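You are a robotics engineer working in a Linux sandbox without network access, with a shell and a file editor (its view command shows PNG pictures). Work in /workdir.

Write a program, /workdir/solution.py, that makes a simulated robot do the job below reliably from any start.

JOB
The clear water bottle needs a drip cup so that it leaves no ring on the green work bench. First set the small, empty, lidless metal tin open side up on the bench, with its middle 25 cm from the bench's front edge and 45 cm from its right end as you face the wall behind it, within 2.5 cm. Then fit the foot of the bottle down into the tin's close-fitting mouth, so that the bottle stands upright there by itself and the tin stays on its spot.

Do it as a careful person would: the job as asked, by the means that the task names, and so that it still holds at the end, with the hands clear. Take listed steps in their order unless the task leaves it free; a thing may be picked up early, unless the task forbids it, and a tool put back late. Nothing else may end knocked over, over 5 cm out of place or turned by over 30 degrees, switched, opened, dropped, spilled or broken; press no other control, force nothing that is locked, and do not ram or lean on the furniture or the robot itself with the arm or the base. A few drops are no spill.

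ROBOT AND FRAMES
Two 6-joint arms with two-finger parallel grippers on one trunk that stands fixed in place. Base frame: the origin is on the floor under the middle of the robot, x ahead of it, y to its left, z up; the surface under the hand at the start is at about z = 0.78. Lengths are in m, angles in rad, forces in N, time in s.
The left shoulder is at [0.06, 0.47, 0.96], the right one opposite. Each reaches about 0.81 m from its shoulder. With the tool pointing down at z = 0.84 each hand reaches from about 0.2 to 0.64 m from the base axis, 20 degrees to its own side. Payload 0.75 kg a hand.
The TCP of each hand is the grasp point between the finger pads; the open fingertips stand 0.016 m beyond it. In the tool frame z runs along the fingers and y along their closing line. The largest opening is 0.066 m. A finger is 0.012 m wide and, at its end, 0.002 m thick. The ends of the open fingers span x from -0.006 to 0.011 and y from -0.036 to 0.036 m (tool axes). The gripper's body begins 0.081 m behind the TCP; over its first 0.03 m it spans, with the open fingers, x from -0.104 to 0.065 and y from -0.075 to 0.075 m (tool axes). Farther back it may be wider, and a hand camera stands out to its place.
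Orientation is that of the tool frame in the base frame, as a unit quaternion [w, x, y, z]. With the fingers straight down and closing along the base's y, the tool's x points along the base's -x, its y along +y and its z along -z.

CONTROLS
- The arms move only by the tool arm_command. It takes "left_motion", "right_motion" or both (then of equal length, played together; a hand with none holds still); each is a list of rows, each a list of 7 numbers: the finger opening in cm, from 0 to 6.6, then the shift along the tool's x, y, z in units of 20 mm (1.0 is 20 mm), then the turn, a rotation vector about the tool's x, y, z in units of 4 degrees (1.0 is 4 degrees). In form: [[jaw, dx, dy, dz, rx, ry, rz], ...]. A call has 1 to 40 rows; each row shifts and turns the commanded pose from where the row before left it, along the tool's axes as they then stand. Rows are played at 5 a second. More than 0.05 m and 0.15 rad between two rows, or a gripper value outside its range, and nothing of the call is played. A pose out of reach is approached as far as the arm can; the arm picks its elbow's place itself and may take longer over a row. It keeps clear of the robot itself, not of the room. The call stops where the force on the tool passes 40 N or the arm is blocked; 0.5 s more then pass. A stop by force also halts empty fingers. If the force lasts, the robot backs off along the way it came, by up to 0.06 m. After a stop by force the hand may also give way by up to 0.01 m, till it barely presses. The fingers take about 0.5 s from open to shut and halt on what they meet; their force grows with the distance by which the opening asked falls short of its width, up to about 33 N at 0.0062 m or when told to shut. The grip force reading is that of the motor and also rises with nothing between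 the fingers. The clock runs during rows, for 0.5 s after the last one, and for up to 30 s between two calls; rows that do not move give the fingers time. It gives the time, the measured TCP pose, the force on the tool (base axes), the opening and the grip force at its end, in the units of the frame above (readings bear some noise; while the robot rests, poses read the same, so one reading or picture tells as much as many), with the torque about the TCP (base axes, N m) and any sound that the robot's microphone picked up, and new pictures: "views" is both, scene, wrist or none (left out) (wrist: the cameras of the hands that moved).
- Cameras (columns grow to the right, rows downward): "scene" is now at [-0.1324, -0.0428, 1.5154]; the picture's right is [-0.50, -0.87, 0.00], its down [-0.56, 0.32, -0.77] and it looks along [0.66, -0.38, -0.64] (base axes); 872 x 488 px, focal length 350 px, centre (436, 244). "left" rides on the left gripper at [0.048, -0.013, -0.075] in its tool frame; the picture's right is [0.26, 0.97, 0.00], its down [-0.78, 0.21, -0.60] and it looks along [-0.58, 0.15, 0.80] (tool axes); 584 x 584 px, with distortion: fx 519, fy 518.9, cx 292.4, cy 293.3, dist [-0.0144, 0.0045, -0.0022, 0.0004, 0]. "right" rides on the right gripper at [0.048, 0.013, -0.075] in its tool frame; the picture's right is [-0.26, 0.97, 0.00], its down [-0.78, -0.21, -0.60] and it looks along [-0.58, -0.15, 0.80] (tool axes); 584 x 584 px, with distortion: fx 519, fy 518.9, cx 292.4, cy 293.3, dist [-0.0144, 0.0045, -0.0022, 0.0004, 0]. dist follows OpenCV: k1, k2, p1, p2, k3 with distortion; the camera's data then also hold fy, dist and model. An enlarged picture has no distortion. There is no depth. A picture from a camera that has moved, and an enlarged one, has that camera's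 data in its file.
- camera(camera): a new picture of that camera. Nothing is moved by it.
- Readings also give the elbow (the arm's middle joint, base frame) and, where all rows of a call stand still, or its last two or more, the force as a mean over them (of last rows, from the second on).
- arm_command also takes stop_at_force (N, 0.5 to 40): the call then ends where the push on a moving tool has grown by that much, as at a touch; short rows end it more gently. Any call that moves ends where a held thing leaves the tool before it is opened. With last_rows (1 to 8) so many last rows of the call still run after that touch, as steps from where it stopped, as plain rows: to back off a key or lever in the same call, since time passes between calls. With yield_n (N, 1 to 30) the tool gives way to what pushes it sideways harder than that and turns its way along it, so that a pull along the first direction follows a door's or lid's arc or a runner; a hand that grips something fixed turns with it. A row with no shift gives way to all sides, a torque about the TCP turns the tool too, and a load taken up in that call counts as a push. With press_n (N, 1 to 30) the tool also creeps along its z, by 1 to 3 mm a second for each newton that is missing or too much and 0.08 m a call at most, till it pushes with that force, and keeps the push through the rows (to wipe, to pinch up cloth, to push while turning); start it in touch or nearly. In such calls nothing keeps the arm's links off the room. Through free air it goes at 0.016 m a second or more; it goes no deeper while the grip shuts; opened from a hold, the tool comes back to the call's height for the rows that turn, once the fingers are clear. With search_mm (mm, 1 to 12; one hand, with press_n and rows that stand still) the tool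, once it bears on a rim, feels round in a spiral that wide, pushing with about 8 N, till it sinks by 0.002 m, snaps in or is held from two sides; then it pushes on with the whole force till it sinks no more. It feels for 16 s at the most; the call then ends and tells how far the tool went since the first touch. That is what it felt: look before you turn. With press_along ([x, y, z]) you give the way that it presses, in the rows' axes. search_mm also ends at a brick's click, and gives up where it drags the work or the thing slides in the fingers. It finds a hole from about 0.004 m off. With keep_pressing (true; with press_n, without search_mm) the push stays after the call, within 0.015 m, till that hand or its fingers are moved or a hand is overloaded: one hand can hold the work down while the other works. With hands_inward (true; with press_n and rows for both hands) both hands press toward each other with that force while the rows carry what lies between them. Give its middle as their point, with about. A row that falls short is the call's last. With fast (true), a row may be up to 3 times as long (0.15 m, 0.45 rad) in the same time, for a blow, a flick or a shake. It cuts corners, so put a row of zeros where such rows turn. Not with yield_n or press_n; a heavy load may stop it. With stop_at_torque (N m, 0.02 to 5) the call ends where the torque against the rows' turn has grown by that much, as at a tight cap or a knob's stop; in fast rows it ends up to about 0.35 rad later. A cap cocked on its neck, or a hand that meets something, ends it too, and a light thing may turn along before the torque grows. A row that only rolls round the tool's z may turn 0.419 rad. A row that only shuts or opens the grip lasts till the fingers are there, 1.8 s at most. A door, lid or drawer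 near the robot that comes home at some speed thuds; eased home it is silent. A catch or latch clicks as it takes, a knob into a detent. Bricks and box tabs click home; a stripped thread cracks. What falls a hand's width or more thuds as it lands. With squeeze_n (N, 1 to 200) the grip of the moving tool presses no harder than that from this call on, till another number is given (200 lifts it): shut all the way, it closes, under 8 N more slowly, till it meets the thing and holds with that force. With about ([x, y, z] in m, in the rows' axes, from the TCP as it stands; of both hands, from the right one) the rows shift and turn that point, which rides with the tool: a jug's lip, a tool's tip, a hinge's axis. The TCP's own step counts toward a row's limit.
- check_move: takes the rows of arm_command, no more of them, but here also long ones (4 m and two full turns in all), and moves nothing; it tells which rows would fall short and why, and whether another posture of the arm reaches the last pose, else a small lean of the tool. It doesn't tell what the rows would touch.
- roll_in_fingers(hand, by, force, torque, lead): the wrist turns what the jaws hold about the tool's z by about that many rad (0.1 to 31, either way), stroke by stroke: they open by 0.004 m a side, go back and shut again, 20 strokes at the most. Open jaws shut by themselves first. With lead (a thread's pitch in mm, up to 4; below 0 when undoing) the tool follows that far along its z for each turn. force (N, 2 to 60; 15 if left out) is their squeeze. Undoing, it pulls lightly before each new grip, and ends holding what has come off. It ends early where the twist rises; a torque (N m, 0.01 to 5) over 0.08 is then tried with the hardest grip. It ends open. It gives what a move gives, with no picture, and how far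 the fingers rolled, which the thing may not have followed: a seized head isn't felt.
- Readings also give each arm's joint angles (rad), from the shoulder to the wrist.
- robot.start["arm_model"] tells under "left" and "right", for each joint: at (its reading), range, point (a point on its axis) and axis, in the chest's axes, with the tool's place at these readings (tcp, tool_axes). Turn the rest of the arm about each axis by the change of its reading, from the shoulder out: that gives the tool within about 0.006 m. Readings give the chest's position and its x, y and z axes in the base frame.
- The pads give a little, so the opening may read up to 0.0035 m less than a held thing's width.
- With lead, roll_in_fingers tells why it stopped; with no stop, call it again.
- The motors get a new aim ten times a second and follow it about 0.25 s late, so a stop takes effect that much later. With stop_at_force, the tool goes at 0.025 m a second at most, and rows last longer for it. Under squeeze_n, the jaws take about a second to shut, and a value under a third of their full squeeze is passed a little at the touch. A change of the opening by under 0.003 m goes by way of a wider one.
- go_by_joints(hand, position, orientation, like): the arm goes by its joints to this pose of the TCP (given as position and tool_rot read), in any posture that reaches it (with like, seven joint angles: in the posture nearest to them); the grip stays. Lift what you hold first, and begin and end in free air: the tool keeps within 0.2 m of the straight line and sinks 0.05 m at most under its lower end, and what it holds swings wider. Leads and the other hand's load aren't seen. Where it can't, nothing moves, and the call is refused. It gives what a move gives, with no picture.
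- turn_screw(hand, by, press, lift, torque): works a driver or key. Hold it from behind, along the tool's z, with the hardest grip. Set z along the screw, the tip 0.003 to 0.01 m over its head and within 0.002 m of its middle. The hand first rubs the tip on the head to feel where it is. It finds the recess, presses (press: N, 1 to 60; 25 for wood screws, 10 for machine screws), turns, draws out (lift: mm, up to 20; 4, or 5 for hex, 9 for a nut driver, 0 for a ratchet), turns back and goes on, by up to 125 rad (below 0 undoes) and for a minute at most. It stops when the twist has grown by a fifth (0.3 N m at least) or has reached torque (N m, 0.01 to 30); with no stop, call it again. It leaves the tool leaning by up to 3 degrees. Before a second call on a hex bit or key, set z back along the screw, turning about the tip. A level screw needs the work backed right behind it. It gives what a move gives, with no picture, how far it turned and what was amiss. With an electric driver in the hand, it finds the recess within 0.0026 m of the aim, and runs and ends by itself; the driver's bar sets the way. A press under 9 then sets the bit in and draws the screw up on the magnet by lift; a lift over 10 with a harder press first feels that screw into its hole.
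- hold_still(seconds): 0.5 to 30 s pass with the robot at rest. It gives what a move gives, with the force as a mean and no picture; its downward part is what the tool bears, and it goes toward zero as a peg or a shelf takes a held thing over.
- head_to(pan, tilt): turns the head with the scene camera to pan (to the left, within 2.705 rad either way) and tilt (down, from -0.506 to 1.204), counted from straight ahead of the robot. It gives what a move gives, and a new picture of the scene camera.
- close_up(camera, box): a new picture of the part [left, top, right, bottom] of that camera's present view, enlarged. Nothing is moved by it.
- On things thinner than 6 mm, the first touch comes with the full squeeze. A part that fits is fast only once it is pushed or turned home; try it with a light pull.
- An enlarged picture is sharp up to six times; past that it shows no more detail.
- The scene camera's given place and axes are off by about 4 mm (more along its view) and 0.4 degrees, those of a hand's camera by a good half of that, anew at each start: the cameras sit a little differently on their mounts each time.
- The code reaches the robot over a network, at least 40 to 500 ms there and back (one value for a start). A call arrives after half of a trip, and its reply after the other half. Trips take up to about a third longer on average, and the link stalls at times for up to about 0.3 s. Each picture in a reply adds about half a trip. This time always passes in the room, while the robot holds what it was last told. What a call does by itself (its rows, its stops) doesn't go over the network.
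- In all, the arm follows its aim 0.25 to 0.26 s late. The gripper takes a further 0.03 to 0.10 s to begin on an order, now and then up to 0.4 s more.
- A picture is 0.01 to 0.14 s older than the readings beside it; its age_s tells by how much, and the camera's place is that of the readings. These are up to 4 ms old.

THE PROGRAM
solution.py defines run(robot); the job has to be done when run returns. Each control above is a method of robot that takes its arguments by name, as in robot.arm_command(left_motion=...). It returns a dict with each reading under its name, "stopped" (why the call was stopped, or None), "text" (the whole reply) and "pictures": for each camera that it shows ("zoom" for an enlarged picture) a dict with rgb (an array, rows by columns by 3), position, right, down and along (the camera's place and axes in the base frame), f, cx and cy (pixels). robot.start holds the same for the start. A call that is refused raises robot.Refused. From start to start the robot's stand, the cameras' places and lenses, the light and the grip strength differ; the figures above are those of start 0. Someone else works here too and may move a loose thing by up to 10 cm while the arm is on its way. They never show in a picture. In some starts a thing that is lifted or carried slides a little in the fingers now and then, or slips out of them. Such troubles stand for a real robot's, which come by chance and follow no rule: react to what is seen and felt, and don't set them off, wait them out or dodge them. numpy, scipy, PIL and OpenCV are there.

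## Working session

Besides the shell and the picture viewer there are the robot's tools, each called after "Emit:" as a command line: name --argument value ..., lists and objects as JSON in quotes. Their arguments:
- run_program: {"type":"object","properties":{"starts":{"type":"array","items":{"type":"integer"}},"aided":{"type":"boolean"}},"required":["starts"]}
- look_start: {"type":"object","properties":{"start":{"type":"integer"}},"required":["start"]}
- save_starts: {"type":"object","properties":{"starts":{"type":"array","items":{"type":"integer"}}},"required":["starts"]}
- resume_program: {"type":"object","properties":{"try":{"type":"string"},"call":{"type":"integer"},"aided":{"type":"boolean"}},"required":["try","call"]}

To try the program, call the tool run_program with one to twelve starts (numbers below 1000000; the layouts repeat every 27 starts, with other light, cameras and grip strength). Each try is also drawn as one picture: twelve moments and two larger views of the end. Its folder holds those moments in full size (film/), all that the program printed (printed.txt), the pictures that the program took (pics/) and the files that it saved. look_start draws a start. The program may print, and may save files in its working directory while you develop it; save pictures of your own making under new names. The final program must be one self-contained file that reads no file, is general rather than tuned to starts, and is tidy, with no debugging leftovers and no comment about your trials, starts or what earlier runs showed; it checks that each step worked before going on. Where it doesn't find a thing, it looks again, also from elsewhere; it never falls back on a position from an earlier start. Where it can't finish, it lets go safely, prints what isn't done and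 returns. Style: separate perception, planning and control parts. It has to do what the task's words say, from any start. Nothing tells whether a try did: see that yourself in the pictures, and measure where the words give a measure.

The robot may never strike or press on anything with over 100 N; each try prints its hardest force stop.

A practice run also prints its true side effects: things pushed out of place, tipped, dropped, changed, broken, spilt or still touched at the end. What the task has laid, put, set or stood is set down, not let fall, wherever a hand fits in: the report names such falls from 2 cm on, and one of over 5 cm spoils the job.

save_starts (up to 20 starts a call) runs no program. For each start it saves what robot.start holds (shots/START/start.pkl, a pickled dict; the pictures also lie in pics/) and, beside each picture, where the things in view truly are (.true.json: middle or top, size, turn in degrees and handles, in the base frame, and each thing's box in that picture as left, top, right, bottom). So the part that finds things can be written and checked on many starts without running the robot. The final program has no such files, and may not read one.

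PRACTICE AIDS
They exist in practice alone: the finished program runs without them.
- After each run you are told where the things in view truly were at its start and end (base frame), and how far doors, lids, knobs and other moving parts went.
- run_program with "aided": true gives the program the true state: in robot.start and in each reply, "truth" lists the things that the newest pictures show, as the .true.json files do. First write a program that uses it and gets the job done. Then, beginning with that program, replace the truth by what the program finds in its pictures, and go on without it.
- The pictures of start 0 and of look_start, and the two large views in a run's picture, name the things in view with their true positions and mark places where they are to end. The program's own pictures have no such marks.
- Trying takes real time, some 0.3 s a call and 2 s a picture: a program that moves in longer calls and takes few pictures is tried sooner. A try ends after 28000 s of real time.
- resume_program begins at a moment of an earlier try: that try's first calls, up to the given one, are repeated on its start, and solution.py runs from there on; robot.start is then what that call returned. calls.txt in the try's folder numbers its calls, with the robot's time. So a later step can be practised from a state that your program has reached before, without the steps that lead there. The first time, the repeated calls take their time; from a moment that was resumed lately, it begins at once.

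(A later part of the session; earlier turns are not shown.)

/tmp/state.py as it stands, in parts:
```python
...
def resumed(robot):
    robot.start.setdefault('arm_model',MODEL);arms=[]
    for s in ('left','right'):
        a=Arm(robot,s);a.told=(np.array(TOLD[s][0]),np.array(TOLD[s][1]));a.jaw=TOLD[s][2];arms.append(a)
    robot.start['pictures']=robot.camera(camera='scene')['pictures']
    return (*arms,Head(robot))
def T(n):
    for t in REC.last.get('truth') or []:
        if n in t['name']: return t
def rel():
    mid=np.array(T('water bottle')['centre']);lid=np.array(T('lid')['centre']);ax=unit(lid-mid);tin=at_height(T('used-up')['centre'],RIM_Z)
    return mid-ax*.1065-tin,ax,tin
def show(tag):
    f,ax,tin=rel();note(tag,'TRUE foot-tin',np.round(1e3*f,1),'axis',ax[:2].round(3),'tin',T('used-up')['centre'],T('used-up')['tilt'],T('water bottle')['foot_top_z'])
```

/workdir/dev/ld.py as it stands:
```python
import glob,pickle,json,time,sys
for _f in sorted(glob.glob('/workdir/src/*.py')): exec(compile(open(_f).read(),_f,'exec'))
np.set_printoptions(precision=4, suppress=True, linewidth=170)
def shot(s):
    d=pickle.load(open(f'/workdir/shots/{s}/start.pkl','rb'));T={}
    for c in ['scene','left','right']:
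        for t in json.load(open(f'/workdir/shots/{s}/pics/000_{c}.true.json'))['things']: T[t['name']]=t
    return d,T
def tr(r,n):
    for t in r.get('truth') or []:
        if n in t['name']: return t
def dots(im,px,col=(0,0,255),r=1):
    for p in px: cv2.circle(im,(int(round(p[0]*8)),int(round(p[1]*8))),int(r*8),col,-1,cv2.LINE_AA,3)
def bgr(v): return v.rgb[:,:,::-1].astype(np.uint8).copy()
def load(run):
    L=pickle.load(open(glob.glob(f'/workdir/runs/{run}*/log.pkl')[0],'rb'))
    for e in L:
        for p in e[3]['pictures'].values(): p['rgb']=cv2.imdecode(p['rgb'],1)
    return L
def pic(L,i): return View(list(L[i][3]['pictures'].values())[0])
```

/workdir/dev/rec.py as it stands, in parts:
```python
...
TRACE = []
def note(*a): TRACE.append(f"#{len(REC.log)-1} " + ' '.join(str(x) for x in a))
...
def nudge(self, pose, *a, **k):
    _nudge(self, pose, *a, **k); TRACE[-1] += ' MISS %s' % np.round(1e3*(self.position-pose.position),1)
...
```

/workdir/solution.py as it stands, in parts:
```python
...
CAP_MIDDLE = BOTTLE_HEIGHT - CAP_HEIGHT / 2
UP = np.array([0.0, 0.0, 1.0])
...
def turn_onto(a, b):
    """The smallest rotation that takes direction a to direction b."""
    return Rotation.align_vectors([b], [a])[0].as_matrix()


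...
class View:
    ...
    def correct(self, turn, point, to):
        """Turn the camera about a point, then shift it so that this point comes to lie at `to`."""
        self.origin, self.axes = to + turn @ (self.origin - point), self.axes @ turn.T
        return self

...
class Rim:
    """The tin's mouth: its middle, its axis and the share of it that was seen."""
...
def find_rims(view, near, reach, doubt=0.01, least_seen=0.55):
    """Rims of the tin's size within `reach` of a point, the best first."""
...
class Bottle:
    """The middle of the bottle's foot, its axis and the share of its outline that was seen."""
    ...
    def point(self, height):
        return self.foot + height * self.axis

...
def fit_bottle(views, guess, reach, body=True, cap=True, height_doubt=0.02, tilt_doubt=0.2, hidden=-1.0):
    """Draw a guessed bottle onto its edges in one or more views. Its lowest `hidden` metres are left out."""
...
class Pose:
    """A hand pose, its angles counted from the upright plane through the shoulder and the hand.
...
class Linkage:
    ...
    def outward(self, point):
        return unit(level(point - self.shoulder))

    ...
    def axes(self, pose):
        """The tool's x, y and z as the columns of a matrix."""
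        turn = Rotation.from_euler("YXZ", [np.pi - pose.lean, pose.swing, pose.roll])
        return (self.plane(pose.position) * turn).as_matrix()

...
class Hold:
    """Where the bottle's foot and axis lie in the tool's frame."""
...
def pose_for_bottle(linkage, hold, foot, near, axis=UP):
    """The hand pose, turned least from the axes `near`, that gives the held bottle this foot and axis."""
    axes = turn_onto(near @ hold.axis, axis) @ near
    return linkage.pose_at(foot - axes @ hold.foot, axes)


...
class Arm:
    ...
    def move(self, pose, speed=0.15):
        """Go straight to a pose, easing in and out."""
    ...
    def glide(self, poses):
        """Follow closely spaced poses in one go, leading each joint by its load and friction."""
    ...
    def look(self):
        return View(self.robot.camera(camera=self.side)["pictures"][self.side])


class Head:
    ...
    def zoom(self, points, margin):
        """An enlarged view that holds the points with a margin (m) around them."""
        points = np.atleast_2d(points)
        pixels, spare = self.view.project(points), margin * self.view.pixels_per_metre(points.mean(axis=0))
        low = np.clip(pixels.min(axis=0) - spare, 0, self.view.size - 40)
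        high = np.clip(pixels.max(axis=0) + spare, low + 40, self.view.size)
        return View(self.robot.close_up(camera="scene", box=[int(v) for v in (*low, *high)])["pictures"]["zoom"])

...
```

```bash
cd /workdir; cat src/b_bench.py src/c_tin.py src/d_bottle.py; cat dev/x3.py
```

```text
# ---------------------------------------------------------------- perception: the bench

MAP_CORNER = np.array([0.05, -0.95, BENCH_Z])
MAP_CELL = 0.002
MAP_SHAPE = (500, 900)


@dataclass
class Bench:
    """The top's front right corner and its directions to the back and to the left."""
    corner: np.ndarray
    back: np.ndarray
    left: np.ndarray

    def measures(self, point):
        """A point's distances from the front edge and from the right end."""
        return np.array([(point - self.corner) @ self.back, (point - self.corner) @ self.left])

    def holds(self, point):
        return bool(np.all(self.measures(point) > 0.01))


def green_top(view):
    """The map cells that show the bare green top. Its hue is taken from the picture itself."""
    rgb, seen = view.from_above(cv2.GaussianBlur(view.rgb, (0, 0), 0.8), MAP_CORNER, MAP_CELL, MAP_SHAPE)
    logs = np.log(rgb + 8)
    green = cv2.medianBlur(logs[..., 1] - 0.62 * logs[..., 0] - 0.38 * logs[..., 2], 5)
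    dull, vivid = np.percentile(green[seen], [30, 88])
    mask = seen & (green >= (dull + vivid) / 2)
    yellow = logs[..., 0] - logs[..., 2]
    mask &= yellow < np.median(yellow[mask]) + 0.3
    mask = cv2.morphologyEx(np.uint8(mask), cv2.MORPH_OPEN, np.ones((5, 5), np.uint8))
    count, labels, stats, _ = cv2.connectedComponentsWithStats(mask)
    return (labels == 1 + stats[1:, cv2.CC_STAT_AREA].argmax() if count > 1 else mask > 0), seen


def first_edge(mask, seen):
    """The line row = slope * column + offset along which the mask begins, or None."""
    rows = mask.argmax(axis=0)
    columns = np.flatnonzero((rows > 5) & seen[np.maximum(rows - 5, 0), np.arange(mask.shape[1])])
    if len(columns) < 60:
        return None
    rows = rows[columns] - 0.5
    votes = [(np.abs(rest - offset) < 1.5)
             for rest in (rows - slope * columns for slope in np.linspace(-0.3, 0.3, 61)) for offset in rest[::6]]
    on_line = max(votes, key=np.sum)
    for _ in range(3):
        if on_line.sum() < 60:
            return None
        line = np.polyfit(columns[on_line], rows[on_line], 1)
        on_line = np.abs(np.polyval(line, columns) - rows) < 1.5
    return line


def find_bench(view):
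    mask, seen = green_top(view)
    front, end = first_edge(mask, seen), first_edge(mask.T, seen.T)
    if front is None or end is None or abs(front[0] + end[0]) > 0.05:
        return None
    row, column = np.linalg.solve([[1, -front[0]], [-end[0], 1]], [front[1], end[1]])
    return Bench(MAP_CORNER + MAP_CELL * np.array([row, column, 0]), unit([1, -front[0], 0]), unit([-end[0], 1, 0]))


# ---------------------------------------------------------------- perception: the tin

@dataclass
class Rim:
    """The tin's mouth: its middle, its axis and the share of it that was seen."""
    centre: np.ndarray
    axis: np.ndarray
    seen: float


def bright_lines(view, near):
    """How far each pixel stands out as part of a line as thin as the tin's bright rim."""
    grey = np.log(cv2.GaussianBlur(view.rgb.mean(axis=2), (0, 0), 0.8) + 20)
    width = 2 * int(np.clip(0.0012 * view.pixels_per_metre(near), 3, 7)) + 3
    return cv2.morphologyEx(grey, cv2.MORPH_TOPHAT, cv2.getStructuringElement(cv2.MORPH_ELLIPSE, (width, width)))


def ring_candidates(view, lines, near, reach, doubt, count=3):
    """Likely rims as rings of pixels. `doubt` is how far (rad) the camera may be turned from its reading."""
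    cell, half = 0.001, int(1.45 * TIN_RADIUS / 0.001)
    side = 2 * (int(reach / cell) + half) + 1
    corner = at_height(near - cell * (side // 2), near[2])
    spread = cv2.dilate(np.clip(lines - 0.04, 0, 0.15), np.ones((2, 2), np.uint8))
    flat = cv2.GaussianBlur(view.from_above(spread, corner, cell, (side, side))[0], (0, 0), 1.0)
    ahead = unit(level(near - view.origin))[:2]
    frame = np.array([ahead, [-ahead[1], ahead[0]]])
    ring = circle(np.zeros(3), UP, TIN_RADIUS / cell)[:, :2]
    found = []
    for width in 1 + doubt * np.linspace(-1.5, 1.5, 7 if doubt > 0.03 else 1):
        for depth in 1 + doubt * np.linspace(-2, 2, 7 if doubt > 0.03 else 1):
            for skew in doubt * np.linspace(-1, 1, 3 if doubt > 0.03 else 1):
                shape = width * ring @ np.array([[depth, 0], [skew, 1]]) @ frame
                template = np.zeros((2 * half + 1, 2 * half + 1), np.float32)
                for scale, weight in ((1.2, -0.5), (0.8, -0.5), (1.0, 1.0)):
                    cv2.polylines(template, [np.int32(np.round(scale * shape[:, ::-1] + half))], True, weight)
                match = cv2.matchTemplate(flat, template / template.clip(0).sum(), cv2.TM_CCORR)
                for _ in range(count):
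                    _, score, _, place = cv2.minMaxLoc(match)
                    found.append((score, shape + place[::-1] + half))
                    cv2.circle(match, place, 15, -1.0, -1)
    rings = []
    for _, shape in sorted(found, key=lambda item: -item[0]):
        if len(rings) < count and all(norm((shape - other).mean(axis=0)) > 8 for other in rings):
            rings.append(shape)
    return [view.project(corner + cell * np.c_[shape, np.zeros(len(shape))]) for shape in rings]


def ring_normals(pixels):
    along = np.roll(pixels, -1, axis=0) - np.roll(pixels, 1, axis=0)
    return along[:, ::-1] * [1, -1] / np.linalg.norm(along, axis=1, keepdims=True)


def fit_circle(view, pixels, rim, z, doubt):
    """The pose of the rim, about level at height z, that passes through these pixels, and each pixel's miss (m)."""
    rays = view.rays(pixels)

    def misses(x):
        axis = unit([x[3], x[4], 1])
        hits = view.origin + rays * ((x[:3] - view.origin) @ axis / (rays @ axis))[:, None]
        return np.linalg.norm(hits - x[:3], axis=1) - TIN_RADIUS

    x = least_squares(lambda x: np.r_[misses(x) / 0.0003, x[3:] / doubt, (x[2] - z) / doubt],
                      np.r_[rim.centre, rim.axis[:2] / rim.axis[2]], loss="soft_l1", x_scale=0.01).x
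    return Rim(x[:3], unit([x[3], x[4], 1]), rim.seen), np.abs(misses(x))


def snap_rim(view, lines, ring, z, doubt):
    """Draw a rough ring of pixels onto the bright line nearby."""
    rim, _ = fit_circle(view, ring, Rim(view.on_plane(ring, z).mean(axis=0), UP, 0.0), z, doubt)
    for reach in (0.003, 0.0018, 0.0012):
        pixels = view.project(circle(rim.centre, rim.axis, TIN_RADIUS, 90))
        steps = np.linspace(-1, 1, 41) * max(reach * view.pixels_per_metre(rim.centre), 2.5)
        probes = pixels[:, None] + steps[:, None] * ring_normals(pixels)[:, None]
        values = gaussian_filter1d(sample(lines, probes), 0.7 / (steps[1] - steps[0]), axis=1, mode="nearest")
        peaks = probes[np.arange(len(pixels)), values.argmax(axis=1)]
        good = (values.max(axis=1) > np.maximum(values[:, 0], values[:, -1]) + 0.04) & view.shows(peaks)
        if good.sum() < 15:
            return replace(rim, seen=0.0)
        rim, misses = fit_circle(view, peaks[good], rim, z, doubt)
        rim.seen = np.sum(misses < max(0.0005, 0.8 / view.pixels_per_metre(rim.centre))) / len(pixels)
    return rim


def find_rims(view, near, reach, doubt=0.01, least_seen=0.55):
    """Rims of the tin's size within `reach` of a point, the best first."""
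    lines = bright_lines(view, near)
    rims = [snap_rim(view, lines, ring, near[2], doubt) for ring in ring_candidates(view, lines, near, reach, doubt)]
    slack = 0.03 + 2 * doubt * norm(level(near - view.origin))
    rims = [rim for rim in rims if rim.seen >= least_seen and abs(rim.centre[2] - near[2]) < slack
            and angle_between(rim.axis, UP) < 0.08 + 2 * doubt]
    return sorted(rims, key=lambda rim: -rim.seen)


# ---------------------------------------------------------------- perception: the bottle

# The bottle's two convex parts, each as (radius, height above the foot).
BODY_PROFILE = ((0.027, 0.0), (0.030, 0.004), (0.0318, 0.012), (0.0322, 0.115), (0.0313, 0.138), (0.0125, 0.191))
SHOULDER_TOP = 0.175
CAP_PROFILE = ((CAP_RADIUS, BOTTLE_HEIGHT - CAP_HEIGHT), (CAP_RADIUS - 0.0005, BOTTLE_HEIGHT - 0.0005))


@dataclass
class Bottle:
    """The middle of the bottle's foot, its axis and the share of its outline that was seen."""
    foot: np.ndarray
    axis: np.ndarray
    seen: float = 0.0

    def point(self, height):
        return self.foot + height * self.axis

    @property
    def cap(self):
        return self.point(CAP_MIDDLE)

    @property
    def tilt(self):
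        return angle_between(self.axis, UP)


def paleness(view):
    return np.log(cv2.GaussianBlur(view.rgb[..., 1:].mean(axis=2), (0, 0), 0.8) + 40)


def yellowness(view):
    red, green, blue = np.moveaxis(cv2.GaussianBlur(view.rgb, (0, 0), 0.8), 2, 0)
    return np.maximum(np.minimum(red, green) - blue - 0.5 * np.abs(red - green), 0) / 150


def outline(view, bottle, profile, count):
    """Points on one part's silhouette, in space, with their outward normals in the picture."""
    points = np.vstack([circle(bottle.point(height), bottle.axis, radius) for radius, height in profile])
    hull = cv2.convexHull(np.float32(view.project(points)), returnPoints=False)[:, 0]
    points = points[np.r_[hull, hull[0]]]
    lengths = np.r_[0, np.cumsum(np.linalg.norm(np.diff(points, axis=0), axis=1))]
    stations = np.linspace(0, lengths[-1], count, endpoint=False)
    points = np.column_stack([np.interp(stations, lengths, column) for column in points.T])
    pixels = view.project(points)
    normals = ring_normals(pixels)
    return points, normals * np.sign(np.sum(normals * (pixels - pixels.mean(axis=0))))


def edges_near(view, image, points, normals, reach):
    """For each outline point, the strongest outward fall of the image within reach (m), and its size."""
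    span = np.ceil(max(reach * view.pixels_per_metre(points.mean(axis=0)), 2.0)) + 3
    steps = np.arange(-span, span + 0.1, 0.25)
    probes = view.project(points)[:, None] + steps[:, None] * normals[:, None]
    falls = -gaussian_filter1d(sample(image, probes), 4.0, axis=1, order=1, mode="nearest") * 16
    falls[:, np.abs(steps) > span - 3] = 0
    falls[~view.shows(probes)] = 0
    return probes[np.arange(len(points)), falls.argmax(axis=1)], falls.max(axis=1)


def fit_bottle(views, guess, reach, body=True, cap=True, height_doubt=0.02, tilt_doubt=0.2, hidden=-1.0):
    """Draw a guessed bottle onto its edges in one or more views. Its lowest `hidden` metres are left out."""
    parts = [(view, paleness(view), BODY_PROFILE, 160) for view in views if body]
    parts += [(view, yellowness(view), CAP_PROFILE, 50) for view in views if cap]
    bottle = guess

    def moved(x, points):
        return Rotation.from_rotvec(x[3:] @ cross_axes(bottle.axis)).apply(points - pivot) + pivot + x[:3]

    def misses(x):
        return np.concatenate([np.sum((view.project(moved(x, points)) - edges) * normals, axis=1)
                               / view.pixels_per_metre(pivot) for view, points, normals, edges in matches])

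    def costs(x):
        foot, top = moved(x, np.array([bottle.foot, bottle.point(1.0)]))
        scaled = misses(x) / max(0.0004, reach / 8)
        return np.r_[np.sign(scaled) * np.sqrt(np.log1p(scaled ** 2)),
                     (foot[2] - guess.foot[2]) / height_doubt, (top - foot - guess.axis) / tilt_doubt]

    for reach in np.maximum(reach * np.array([1, 0.6, 0.3, 0.1, 0]), 0.0015):
        pivot = bottle.point(BOTTLE_HEIGHT / 3) if body else bottle.cap
        matches, expected = [], 0
        for view, image, profile, count in parts:
            points, normals = outline(view, bottle, profile, count)
            heights = (points - bottle.foot) @ bottle.axis
            wanted = view.shows(view.project(points)) & (heights > hidden)
            if profile is BODY_PROFILE:
                wanted &= heights < SHOULDER_TOP
            edges, falls = edges_near(view, image, points, normals, reach)
            good = wanted & (falls > 0.08)
            matches.append((view, points[good], normals[good], edges[good]))
            expected += wanted.sum()
        if sum(len(match[1]) for match in matches) < 20:
            return replace(bottle, seen=0.0)
        x = least_squares(costs, np.zeros(5), x_scale=[0.002] * 3 + [0.02] * 2, max_nfev=40).x
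        seen = np.sum(np.abs(misses(x)) < 0.001) / expected
        foot, top = moved(x, np.array([bottle.foot, bottle.point(1.0)]))
        bottle = Bottle(foot, top - foot, seen)
    return bottle


def yellow_spots(view, least_width):
    """Middle and width (pixels) of each compact yellow patch."""
    yellow, spots = yellowness(view), []
    for threshold in (0.3, 0.45, 0.2):
        mask = np.uint8(yellow > threshold)
        kernel = np.ones((max(3, int(least_width / 6)),) * 2, np.uint8)
        mask = cv2.morphologyEx(cv2.morphologyEx(mask, cv2.MORPH_CLOSE, kernel), cv2.MORPH_OPEN, kernel)
        for contour in cv2.findContours(mask, cv2.RETR_EXTERNAL, cv2.CHAIN_APPROX_NONE)[0]:
            middle, sides, _ = cv2.minAreaRect(contour)
            compact = cv2.contourArea(contour) > 0.35 * max(sides) ** 2
            if compact and max(sides) > least_width and all(norm(middle - m) > w / 4 for m, w in spots):
                spots.append((np.array(middle), max(sides)))
    return spots


def find_cap(view, expected):
    """The bottle as told by its cap alone, in a near view from a hand, or None."""
    fits = []
    for middle, width in yellow_spots(view, 40):
        centre = view.origin + view.rays(middle) * view.focal * 2.1 * CAP_RADIUS / width
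        if norm(centre - expected.cap) < 0.15:
            guess = Bottle(centre - CAP_MIDDLE * expected.axis, expected.axis)
            fits.append(fit_bottle([view], guess, 0.004, body=False, height_doubt=1.0, tilt_doubt=0.08))
    return max((fit for fit in fits if fit.seen > 0.7), key=lambda fit: fit.seen, default=None)


def find_standing_bottle(view, bench):
    fits = []
    for middle, width in yellow_spots(view, 6):
        cap = view.on_plane(middle, BENCH_Z + CAP_MIDDLE)
        if bench.holds(cap) and 1.4 < width / view.pixels_per_metre(cap) / CAP_RADIUS < 3.2:
            fits.append(fit_bottle([view], Bottle(at_height(cap, BENCH_Z), UP), 0.012, height_doubt=0.001, tilt_doubt=0.01))
    return max((fit for fit in fits if fit.seen > 0.55), key=lambda fit: fit.seen, default=None)

OFFSET=np.array([0,0,0.])
def T(n):
    for t in REC.last.get('truth') or []:
        if n in t['name']: return t
def show(tag):
    note(tag,*[(n,T(n)['centre'],T(n)['tilt']) for n in ('used-up','water bottle','lid') if T(n)])
def scene_tin(H,near,reach=.12):
    v=H.zoom(near,reach+.04);r=find_rims(v,near,reach,.01,.45)
    return v.on_plane(v.project(r[0].centre),RIM_Z) if r else None
def run(robot):
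    L,R,H=Arm(robot,'left'),Arm(robot,'right'),Head(robot)
    for a in (L,R): a.move(a.linkage.rest_pose())
    bench=find_bench(H.face(np.array([.5,-.1,.8])))
    spot=at_height(bench.corner+.25*bench.back+.45*bench.left,RIM_Z)
    area=np.array([bench.corner+a*bench.back+b*bench.left for a in (0,.6) for b in (0,.9)])
    v=H.zoom(area,0.0);show('survey')
    tin=find_rims(v,spot,.45,.01,.3)[0];tin=scene_tin(H,v.on_plane(v.project(tin.centre),RIM_Z),.04)
    bot=find_standing_bottle(v,bench);note(spot,tin,bot)
    for k in range(4):
        lean=L.linkage.lean_for([tin+.03,spot+[.03,.02,0]],.45,.9);note('lean',lean)
        over=Pose(tin,lean)
        if k==0: L.move(L.linkage.drawn_back(over,.13))
        L.move(L.linkage.drawn_back(over,.06))
        v=L.look();show('hand');rims=find_rims(v,tin,.05,.1,.6)
        if rims and norm(rims[0].centre-tin)<.03:
            again=find_rims(L.look(),tin,.05,.1,.6)
            if again and norm(again[0].centre-rims[0].centre)<.002: break
        L.move(L.linkage.drawn_back(over,.13));tin=scene_tin(H,tin)
    rim=rims[0];err=turn_onto(rim.axis,UP)
    mouth=L.position+err@(rim.centre-L.position);note(rim,mouth)
    g=rim_grasp(L.linkage,mouth,lean,err);note(g)
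    L.move(g.shifted(.025*UP));L.settle(g.shifted(.025*UP),.003)
    rims=find_rims(L.look().correct(err,L.position,L.position),mouth,.02,.01,.3);show('above');note(rims[:1])
    L.jaw=3.0;L.settle(g);L.look();show('at rim');H.zoom(tin,.08)
    L.grip(SHUT);L.look();show('shut');g=L.pose
    L.settle(g.shifted(.015*UP),.004);L.look();show('lifted');H.zoom(tin,.08)
    p=rim_grasp(L.linkage,mouth+spot-tin,lean,err)
    L.move(L.aim.shifted(level(p.position-g.position)),.08);L.settle(p.shifted(.012*UP),.003);L.look();show('carried');H.zoom(spot,.08)
    L.settle(p);L.look();show('down')
    L.grip(2.0);L.move(L.aim.shifted(.06*UP),.08)
    L.jaw=OPEN
    L.move(watching_pose(L.linkage,spot));tin=scene_tin(H,spot,.04);show('released');note(bench.measures(tin))
    rim=find_rims(L.look(),tin,.06,.1)[0];werr=turn_onto(rim.axis,UP);wc=rim.centre;note(rim)
    for k in range(4):
        lean=R.linkage.lean_for([bot.cap+.04*UP,at_height(tin,bot.cap[2]+.04)],.85,1.5);note('lean',lean)
        c=Pose(bot.cap,lean)
        R.move(R.linkage.drawn_back(c,.07))
        b=find_cap(R.look(),bot);show('hand');note(b)
        if b and norm(b.cap-bot.cap)<.035:
            again=find_cap(R.look(),bot)
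            if again and norm(again.cap-b.cap)<.002: break
        R.move(R.linkage.drawn_back(c,.15));bot=find_standing_bottle(H.zoom([bot.foot,bot.cap],.13),bench);note(bot)
    for k,d in enumerate((.04,0)):
        err=turn_onto(b.axis,UP);cap=R.position+err@(b.cap-R.position);note(b,cap)
        g=cap_grasp(R.linkage,cap,lean,err);R.settle(R.linkage.drawn_back(g,d),.003 if d else .0015)
        b=find_cap(R.look(),bot)
    note(b and b.cap);show('at cap');H.zoom([bot.foot,bot.cap],.05)
    R.grip(SHUT);R.look();show('shut');g=R.pose
    R.settle(g.shifted(.03*UP),.003,6);R.look();show('lifted');H.zoom([bot.foot,bot.cap],.06)
    p=g.shifted(.03*UP+level(tin-bot.foot))
    R.move(R.aim.shifted(level(tin-bot.foot)),.06);R.settle(p,.003)
    b=Bottle(tin+.012*UP,UP)
    def measure(b,reach,hidden=-1):
        vs=[H.zoom([tin,tin+.2*UP],.06),L.look().correct(werr,wc,tin)];show('look')
        for v in vs:
            r=find_rims(v,tin,.02,.005,.3)[0];v.correct(np.eye(3),r.centre,tin);note(r)
        b=fit_bottle(vs,b,reach,cap=False,hidden=hidden);note('foot-tin',np.round(1e3*(b.foot-tin),1),'axis',b.axis,'seen',b.seen,'mid-tin',np.round(1e3*(b.point(.1065)-tin),1));return b
    for k in range(4):
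        b=measure(b,.02)
        hold=Hold(R.axes.T@(b.foot-b.cap),R.axes.T@b.axis);mouth=R.position+tin-b.cap+OFFSET
        if norm(level(b.foot-tin-OFFSET))<.0012 and b.tilt<.02: break
        R.settle(pose_for_bottle(R.linkage,hold,mouth+.008*UP,R.pose),.001);b=Bottle(tin+.008*UP,UP)
    for h in (.003,-.002,-.007,-.012,-.017,-.019):
        R.nudge(pose_for_bottle(R.linkage,hold,mouth+h*UP,R.pose));f=R.position+R.axes@hold.foot-mouth+OFFSET;note('pred',np.round(1e3*f,1))
        b=measure(Bottle(tin+f,R.axes@hold.axis),.005,-f[2]+.002)
    R.grip(OPEN);R.look();show('open');R.move(R.linkage.drawn_back(R.aim,.08),.08);R.move(R.linkage.rest_pose());measure(Bottle(tin-.017*UP,UP),.005,.02);H.zoom(tin,.07);show('end')
```

```bash
cd /workdir; cat > dev/base.py <<'E'

def setup(robot):
    global L,R,H,tin0,out,side,S,rim,werr,srim
    L,R,H=resumed(robot);H.zoom(np.array([.47,-.08,.9]),.15);show('begin')
    R.leads=np.array([[-3,-39,-16,-12,-2,-3],[3,2,3,0,2,3]])*1e-3
    tin0=rel()[2];out=R.linkage.outward(tin0);side=np.cross(UP,out);S={'A':R.axes,'d':out}
    L.move(Pose(tin0-.11*L.linkage.outward(tin0)+.05*UP,.7))
    fix(*rel()[:2]);R.nudge(P(0,25,0))
    rim=find_rims(L.look(),tin0,.04,.1,.5)[0];werr=turn_onto(rim.axis,UP)
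    srim=find_rims(H.zoom(tin0,.06),tin0,.03,.001,.3)[0]
def fix(f,ax): S['hold']=Hold(R.axes.T@(-CAP_MIDDLE*ax),R.axes.T@ax);S['mouth']=R.position-CAP_MIDDLE*ax-f
def force(): return [e[3] for e in REC.log if 'right_contact_force' in e[3]][-1]['right_contact_force']
def measure(tag):
    B=np.array([S['d'],np.cross(UP,S['d']),UP])
    vs=[H.zoom([srim.centre,srim.centre+.13*UP],.06).correct(np.eye(3),srim.centre,tin0),L.look().correct(werr,rim.centre,tin0)]
    f,ax,tin=rel();seen=[]
    for v in vs:
        r=(find_rims(v,tin,.01,.0002,.2)+[Rim(tin,UP,0)])[0];v.correct(np.eye(3),r.centre,tin);seen.append(r.seen)
    b=fit_bottle(vs,Bottle(tin+f,ax),.004,cap=False,height_doubt=.0001,hidden=.014);g=b.point(.004)-tin
    k=R.position+R.axes@S['hold'].foot-S['mouth']
    note(tag,'| h',np.round(1e3*f[2],1),'vis',np.round(1e3*B@g,1)[:2],'tilt',np.degrees(B@b.axis)[:2].round(1),'kin',np.round(1e3*B@k,1),'tin',np.round(1e3*B@(tin-tin0))[:2],T('used-up')['tilt'],T('used-up')['foot_top_z'],'yaw',T('used-up')['yaw'],T('water bottle')['yaw']-T('used-up')['yaw'],R.opening,force(),np.round(seen+[b.seen],1))
    return b.foot-tin,b.axis
def AX(t): return np.cos(np.radians(t))*UP+np.sin(np.radians(t))*S['d']
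def P(a,h,t,c=0): return pose_for_bottle(R.linkage,S['hold'],S['mouth']+1e-3*(a*S['d']+h*UP+c*np.cross(UP,S['d'])),S['A'],AX(t))
def path(*pts):
    rows=[]
    for a,b in zip(pts,pts[1:]): rows+=list(np.linspace(a[:3],b[:3],b[3]+1)[1:])
    return [P(*r) for r in rows]
def set_yaw(y):
    A=turn_onto(R.axes@S['hold'].axis,UP)@R.axes
    S['A']=Rotation.from_euler('z',y-(T('water bottle')['yaw']-T('used-up')['yaw']),degrees=True).as_matrix()@A
E
cat > dev/x6.py <<'E'

def run(robot):
    setup(robot)
    for yaw,d in ((0,-side),(22.5,side),(0,out)):
        S['d']=d;note('=== yaw',yaw,d)
        fix(*measure('up'));set_yaw(yaw)
        R.nudge(P(-3,16,10));fix(*measure('tilted'));set_yaw(yaw)
        for w in ((-3,12),(-3,8),(-3,5),(-2,-1)):
            R.nudge(P(*w,10));TRACE.pop();fix(*measure(str(w)))
        pts=[(-2,-1,10,0),(2,-3,10,8),(4,-7,10,8),(5,-8,7,8),(6,-9,4,8),(7,-9,2,8),(7.5,-10,0,8),(7.5,-10,-2,8),(7,-18,0,8),(7,-25,0,6)]
        for a,b in zip(pts,pts[1:]):
            R.glide(path(a,b));TRACE.pop();f,ax=measure(str(b))
        if f[2]<-.012: note('SEATED');break
        R.glide(path(pts[-1],(7,20,0,12)))
E
cat src/*.py /tmp/state.py dev/base.py dev/x6.py dev/rec.py > solution.py; python3 -c "import solution"; head -c 300 /tmp/state.py; cp /tmp/state.py dev/state006.py
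```

```text
MODEL= {'left': {'at': [1.05366, 0.29217, 0.0, 1.12382, 0.00122, 1.73852, 1.05278], 'range': [[-3.05433, 3.05433], [-1.81514, 1.22173], [0.0, 0.0], [0.03491, 3.10669], [-3.05433, 3.05433], [-1.8326, 2.19911], [-3.05433, 3.05433]], 'point': [[0.06, 0.47, -0.0481], [0.06, 0.47, 0.0], [0.06, 0.47, 0.0]
```

Emit:
resume_program --try "runs/006_start0" --call 80 --aided true

```text
start 0: the program ran to its end; ended at 190 s after 141 calls; force stops 0; side effects: bottle is still touched; bottle/cap is still touched; picture: runs/023_start0/film.png
truly, at the start (base frame, m): used-up polish tin middle [0.45, 0.08, 0.789], turned -90.0 degrees; green work bench top [0.49, 0.32, 0.78], turned -90.0 degrees; water bottle middle [0.53, -0.2, 0.886], turned -90.0 degrees; lid middle [0.53, -0.2, 0.99], turned -90.0 degrees; sole brush middle [0.55, -0.38, 0.797], turned -70.0 degrees; right bench drawer middle [0.406, -0.187, 0.662], slid to 0.0 (shut 0.0, open 0.33); right small cupboard door middle [0.774, -0.119, 1.002], turned to 0.0 degrees (shut 0.0, open 112.0)
truly, at the end (base frame, m): used-up polish tin middle [0.46, -0.068, 0.789], turned -98.0 degrees; water bottle middle [0.461, -0.069, 0.926], turned -98.0 degrees; lid middle [0.466, -0.069, 1.03], turned -98.0 degrees; right bench drawer middle [0.406, -0.187, 0.662], slid to 0.0 (shut 0.0, open 0.33); right small cupboard door middle [0.774, -0.119, 1.002], turned to 0.0 degrees (shut 0.0, open 112.0); middle bench drawer middle [0.406, 0.32, 0.662], slid to 0.0 (shut 0.0, open 0.33); left small cupboard door middle [0.774, 0.159, 1.002], turned to 0.0 degrees (shut 0.0, open 112.0); sole brush middle [0.55, -0.38, 0.797], turned -70.0 degrees
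truly, parts that move: right bench drawer slides from 0 (shut) to 330 (open) mm: 0 at the start, 0 to 0 on the way, 0 at the end; right small cupboard door turns from 0 (shut) to 112 (open) degrees: 0 at the start, 0 to 0 on the way, 0 at the end; middle bench drawer slides from 0 (shut) to 330 (open) mm: 0 at the start, 0 to 0 on the way, 0 at the end; left small cupboard door turns from 0 (shut) to 112 (open) degrees: 0 at the start, 0 to 0 on the way, 0 at the end
```

```bash
cd /workdir; dev/tr 023 | cut -c1-260
```

```text
#2 begin TRUE foot-tin [-1. -1. 1.5] axis [-0.019 0.01 ] tin [0.469, -0.077, 0.789] 0 [0.799, 1.014]
#3 78.7 l setup/move [0.4057 0.0107 0.8551] dq [-101 21 175 -617 -6 -287] lead [-2 10 6 -8 5 -1] open 0.0658 0.1 F [2.4, -1.9, 5.1] 
#4 80.9 r N [0.4706 -0.0816 1.0205] dq [-12 -15 -68 89 -21 4] lead [-8 -39 -17 1 -7 4] open 0.0277 33.1 F [1.4, 2.8, -14.0] MISS [-1.1 1.3 -0.3]
#6 === yaw 0 [0.693 -0.721 -0. ]
#8 up | h 26.5 vis [0.7 1.5] tilt [-0.8 -0.7] kin [-0.9 0.1 24.7] tin [0. 0.] 0 [0.78, 0.798] yaw -102.0 28.0 0.0277 [1.4, 2.8, -14.0] [0.6 0.9 0.7]
#9 85.0 r N [0.4944 -0.105 1.008 ] dq [25 59 -81 124 241 492] lead [-2 3 -15 -2 -3 2] open 0.0277 33.4 F [-11.8, -12.6, -7.5] MISS [-1.2 1.4 1.1]
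#11 tilted | h 16.6 vis [-7.6 3.2] tilt [10.2 -0.9] kin [-4.5 0.1 17. ] tin [0. 0.] 0 [0.78, 0.798] yaw -102.0 1.0 0.0277 [-11.8, -12.6, -7.5] [0.6 0.6 0.8]
#14 (-3, 12) | h 11.5 vis [-1.9 0. ] tilt [10.2 0. ] kin [-2.3 0.6 12.1] tin [0. 0.] 0 [0.78, 0.798] yaw -102.0 0.0 0.0277 [-12.4, -12.0, -7.5] [0.6 0.6 0.8]
#17 (-3, 8) | h 6.6 vis [-1.7 -1.2] tilt [10.1 0.3] kin [-2.3 -1.2 6.8] tin [0. 0.] 0 [0.78, 0.798] yaw -102.0 0.0 0.0277 [2.1, 1.8, 2.3] [0.6 0.6 0.8]
#20 (-3, 5) | h 4.3 vis [-1.6 0.2] tilt [9.8 0. ] kin [-2.5 0.1 4.2] tin [0. 0.] 0 [0.78, 0.798] yaw -102.0 1.0 0.0277 [2.5, 2.3, 2.3] [0.6 0.6 0.8]
#23 (-2, -1) | h -1.5 vis [0.1 -0. ] tilt [9.8 0. ] kin [1.5 0.4 -1.4] tin [1. 0.] 0 [0.78, 0.798] yaw -101.0 -1.0 0.0277 [0.4, 2.3, 2.4] [0.6 0.6 0.8]
#26 (2, -3, 10, 8) | h -2.5 vis [-0.2 0. ] tilt [9.9 -0.3] kin [1.1 1.1 -2.9] tin [4. 1.] 0 [0.78, 0.799] yaw -101.0 0.0 0.0274 [1.9, 3.6, 3.1] [0.6 0.6 0.8]
#29 (4, -7, 10, 8) | h -3.3 vis [-0.4 0.1] tilt [10.4 -0.2] kin [2.3 1.7 -3.6] tin [4. 1.] 0 [0.78, 0.799] yaw -101.0 0.0 0.0274 [0.8, 3.4, 5.9] [0.6 0.6 0.8]
#32 (5, -8, 7, 8) | h -3.3 vis [-0.1 0.5] tilt [7.6 -0.3] kin [6. 3.5 -3.7] tin [5. 1.] 1 [0.78, 0.8] yaw -101.0 0.0 0.0274 [-4.9, -8.8, -0.8] [0.6 0.5 0.8]
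#35 (6, -9, 4, 8) | h -3.9 vis [-0.8 0.2] tilt [4.9 0.2] kin [7.1 4.2 -3.4] tin [4. 1.] 0 [0.78, 0.799] yaw -101.0 1.0 0.0274 [-4.1, -6.0, 0.5] [0.6 0.3 0.7]
#38 (7, -9, 2, 8) | h -3.2 vis [-0.5 0.3] tilt [3.1 0.1] kin [7.7 6.4 -2.9] tin [3. 2.] 0 [0.78, 0.798] yaw -101.0 1.0 0.0274 [-7.0, -12.6, -3.1] [0.6 0.4 0.7]
#41 (7.5, -10, 0, 8) | h -3.4 vis [-0.6 0. ] tilt [1.4 -0. ] kin [7.7 5.7 -2.6] tin [3. 1.] 0 [0.78, 0.799] yaw -101.0 1.0 0.0274 [0.7, -1.8, 2.9] [0.6 0.5 0.7]
#44 (7.5, -10, -2, 8) | h -3.5 vis [-0.8 0.5] tilt [0.1 -0.1] kin [5.4 7.1 -1.6] tin [-0. 3.] 0 [0.78, 0.799] yaw -101.0 1.0 0.0274 [-8.3, -13.0, -3.6] [0.6 0.4 0.6]
#47 (7, -18, 0, 8) | h -4.3 vis [-0.6 0.1] tilt [2.3 0.2] kin [7.9 11.1 -3.1] tin [-0. 3.] 0 [0.78, 0.798] yaw -101.0 1.0 0.0274 [4.9, 8.3, 9.4] [0.6 0.5 0.7]
#50 (7, -25, 0, 6) | h -4.3 vis [-0.4 -0. ] tilt [2.2 0.5] kin [8.7 15.1 -3.4] tin [-1. 3.] 1 [0.779, 0.799] yaw -99.0 0.0 0.0274 [5.7, 4.4, 9.7] [0.6 0.5 0.7]
#51 117.1 r run/glide [0.4813 -0.089 1.0166] dq [3 -18 -82 156 2 30] lead [2 -44 -8 -3 2 -6] open 0.0274 32.9 F [1.5, 0.1, -14.0] 
#51 === yaw 22.5 [-0.693 0.721 0. ]
#53 up | h 20.7 vis [1. 0.6] tilt [-2.5 -1.9] kin [-5.4 -3.1 21.1] tin [1. 4.] 0 [0.78, 0.798] yaw -100.0 0.0 0.0274 [1.5, 0.1, -14.0] [0.6 0.8 0.7]
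#54 120.5 r N [0.4478 -0.0631 1.0084] dq [36 -66 172 -249 -119 -425] lead [1 -39 -1 -3 -5 -7] open 0.0274 32.8 F [11.8, 15.3, -5.3] MISS [-0.9 0.7 -0.7]
#56 tilted | h 14.8 vis [2.1 1.1] tilt [9.6 0.1] kin [-0.9 -0.5 15.2] tin [1. 4.] 0 [0.78, 0.798] yaw -100.0 22.0 0.0274 [11.8, 15.3, -5.3] [0.6 0.6 0.6]
#59 (-3, 12) | h 12.1 vis [-2.7 0.2] tilt [9.9 0.1] kin [-3.8 0.3 12.3] tin [1. 4.] 0 [0.78, 0.798] yaw -100.0 22.0 0.0274 [-2.3, -3.0, -0.8] [0.6 0.6 0.6]
#62 (-3, 8) | h 8.9 vis [-2. -1.2] tilt [9.7 0.1] kin [-2.9 -1.6 8.5] tin [1. 4.] 0 [0.78, 0.798] yaw -100.0 22.0 0.0274 [-0.4, 2.5, 0.8] [0.6 0.6 0.6]
#65 (-3, 5) | h 6.2 vis [-4.6 -0.6] tilt [10.1 -0.1] kin [-5.7 -1.1 6.5] tin [1. 4.] 0 [0.78, 0.798] yaw -100.0 22.0 0.0274 [1.3, 0.1, 1.7] [0.6 0.6 0.6]
#68 (-2, -1) | h -0.9 vis [-1.3 0.7] tilt [9.7 -0.4] kin [-2.3 0.8 -0.7] tin [1. 4.] 0 [0.78, 0.799] yaw -100.0 22.0 0.0274 [1.9, 2.3, 4.4] [0.6 0.4 0.6]
#71 (2, -3, 10, 8) | h -2.9 vis [-1.5 -0.6] tilt [10.2 0.3] kin [1.5 -0.8 -2.6] tin [5. 4.] 0 [0.78, 0.799] yaw -99.0 22.0 0.0274 [0.9, 0.9, 1.8] [0.6 0.3 0.6]
#74 (4, -7, 10, 8) | h -3.7 vis [-1.7 -0.6] tilt [10.5 0.3] kin [2.8 -1.3 -3.4] tin [6. 4.] 0 [0.78, 0.799] yaw -98.0 21.0 0.0274 [2.9, 1.6, 4.0] [0.6 0.3 0.6]
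#77 (5, -8, 7, 8) | h -3.6 vis [-1.9 -0.7] tilt [7.7 0.5] kin [4.4 1.9 -4.1] tin [6. 6.] 0 [0.78, 0.799] yaw -99.0 22.0 0.0274 [9.3, 14.3, -2.7] [0.6 0.3 0.6]
#80 (6, -9, 4, 8) | h -3.1 vis [-2.1 -0.6] tilt [4.7 0.5] kin [4.9 0.1 -4.5] tin [6. 4.] 0 [0.78, 0.799] yaw -99.0 21.0 0.0274 [8.8, 14.5, -4.6] [0.6 0.4 0.7]
#83 (7, -9, 2, 8) | h -3.4 vis [-2.2 -0.5] tilt [2.9 0.3] kin [6.2 2.1 -5.2] tin [6. 6.] 0 [0.78, 0.799] yaw -99.0 21.0 0.0274 [9.2, 12.0, -4.1] [0.6 0.5 0.7]
#86 (7.5, -10, 0, 8) | h -3.5 vis [-1.8 -1.1] tilt [0.9 0.9] kin [7.8 -0.6 -5.1] tin [5. 4.] 1 [0.78, 0.799] yaw -99.0 21.0 0.0274 [8.3, 12.2, -3.5] [0.6 0.4 0.7]
#89 (7.5, -10, -2, 8) | h -1.5 vis [-2.2 -2.1] tilt [-0.5 0.9] kin [7.4 -1.6 -4. ] tin [3. 3.] 0 [0.78, 0.799] yaw -99.0 21.0 0.0274 [5.1, 7.5, -8.2] [0.6 0.6 0.7]
#92 (7, -18, 0, 8) | h -3.5 vis [-1.9 -2. ] tilt [1.7 1. ] kin [4.9 -5.8 -5.2] tin [3. 2.] 1 [0.78, 0.799] yaw -99.0 22.0 0.0274 [1.9, 1.9, 8.9] [0.6 0.4 0.7]
#95 (7, -25, 0, 6) | h -3.4 vis [-1.6 -1.8] tilt [1.7 1. ] kin [4.9 -10.5 -5.4] tin [4. 1.] 1 [0.779, 0.799] yaw -99.0 22.0 0.0274 [-0.3, 0.8, 13.2] [0.6 0.3 0.7]
#96 152.9 r run/glide [0.4666 -0.082 1.0174] dq [3 -33 -70 146 -1 17] lead [2 -38 -14 -2 0 -1] open 0.0274 33.2 F [2.2, 1.2, -13.6] 
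#96 === yaw 0 [0.721 0.693 0. ]
#98 up | h 23.5 vis [0.1 -1.4] tilt [-0.5 1.4] kin [-1.1 9.3 20.8] tin [-4. 5.] 0 [0.78, 0.798] yaw -99.0 21.0 0.0274 [2.2, 1.2, -13.6] [0.6 0.8 0.6]
#99 156.4 r N [0.4907 -0.0602 1.0077] dq [93 244 -426 460 299 353] lead [3 9 -24 2 8 -3] open 0.0274 33.5 F [-12.2, -16.4, -8.0] MISS [-3.2 0.5 0.9]
#101 tilted | h 15.2 vis [-0.1 4.6] tilt [9.8 -1.3] kin [-5.5 4. 17. ] tin [-4. 5.] 0 [0.78, 0.798] yaw -99.0 1.0 0.0274 [-12.2, -16.4, -8.0] [0.6 0.6 0.8]
#104 (-3, 12) | h 7.3 vis [-5.2 0.7] tilt [10.4 -0. ] kin [-6.3 -0.2 7.5] tin [-4. 5.] 0 [0.78, 0.798] yaw -99.0 0.0 0.0274 [2.3, -0.8, 1.6] [0.6 0.6 0.8]
#107 (-3, 8) | h 6.3 vis [-5.8 -0.7] tilt [10.5 0.1] kin [-6.4 -0.4 6.3] tin [-4. 5.] 0 [0.78, 0.798] yaw -99.0 1.0 0.0274 [4.3, 7.1, -8.6] [0.5 0.6 0.8]
#110 (-3, 5) | h 2.1 vis [-0.2 -0.6] tilt [9.8 0.1] kin [-0.9 -0.9 2.8] tin [-4. 5.] 0 [0.78, 0.798] yaw -99.0 0.0 0.0274 [-9.3, -13.1, -5.8] [0.6 0.6 0.8]
#113 (-2, -1) | h 0.1 vis [-0.6 -0.4] tilt [9.7 0.2] kin [-1.9 -0.1 -0.2] tin [-4. 5.] 0 [0.78, 0.798] yaw -99.0 1.0 0.0274 [2.5, 3.2, 2.1] [0.6 0.4 0.9]
#116 (2, -3, 10, 8) | h 3.9 vis [7.4 0.6] tilt [9. -0.1] kin [6.6 1. 4. ] tin [-4. 5.] 0 [0.78, 0.798] yaw -99.0 1.0 0.0274 [-13.5, -15.9, -8.6] [0.6 0.5 0.8]
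#119 (4, -7, 10, 8) | h 3.8 vis [9. 1.5] tilt [8.7 -0.1] kin [10.3 1.2 3.2] tin [-2. 5.] 1 [0.78, 0.799] yaw -99.0 1.0 0.0274 [-12.4, -13.3, -4.0] [0.6 0.4 0.8]
#122 (5, -8, 7, 8) | h 1.2 vis [4.6 0.8] tilt [6.4 -0.2] kin [8.1 -1.5 0.3] tin [-1. 4.] 0 [0.78, 0.799] yaw -99.0 1.0 0.0274 [12.5, 16.0, 1.7] [0.5 0.4 0.8]
#125 (6, -9, 4, 8) | h -0.2 vis [2.2 1.8] tilt [3.8 -0.2] kin [8.6 -3.4 -1. ] tin [-1. 5.] 1 [0.78, 0.8] yaw -99.0 1.0 0.0274 [11.9, 14.1, 0.1] [0.5 0.3 0.7]
#128 (7, -9, 2, 8) | h -2.4 vis [-0.5 2.9] tilt [3.7 -1.8] kin [8.8 -3.6 -2.1] tin [-1. 5.] 2 [0.78, 0.801] yaw -99.0 0.0 0.0274 [10.8, 13.7, -1.4] [0.5 0.3 0.6]
#131 (7.5, -10, 0, 8) | h -3.5 vis [-0.2 2. ] tilt [0.4 -0.5] kin [9.8 -4.4 -2.5] tin [-0. 6.] 1 [0.78, 0.799] yaw -98.0 -1.0 0.0274 [11.2, 13.8, -2.0] [0.6 0.4 0.6]
#134 (7.5, -10, -2, 8) | h -2.5 vis [0.2 1.1] tilt [-1.5 -0.4] kin [10.5 -3.9 -1.8] tin [-1. 8.] 1 [0.78, 0.8] yaw -98.0 0.0 0.0274 [10.6, 13.2, -1.2] [0.6 0.5 0.6]
#137 (7, -18, 0, 8) | h -2.4 vis [0.3 3.1] tilt [2.6 -3.5] kin [15.9 -1.1 -2.4] tin [0. 11.] 1 [0.78, 0.8] yaw -98.0 0.0 0.0274 [-10.1, -12.1, -1.4] [0.4 0.3 0.5]
#140 (7, -25, 0, 6) | h -3.5 vis [-0.2 2.6] tilt [2.5 -3.3] kin [19.8 -3.4 -2.4] tin [1. 11.] 0 [0.78, 0.799] yaw -98.0 0.0 0.0274 [4.7, 7.6, 12.7] [0.5 0.4 0.6]
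#141 189.6 r run/glide [0.4714 -0.0771 1.0175] dq [1 -22 -75 146 -16 18] lead [1 -39 -12 -6 2 -8] open 0.0274 33.2 F [2.2, 0.9, -13.2] 
```

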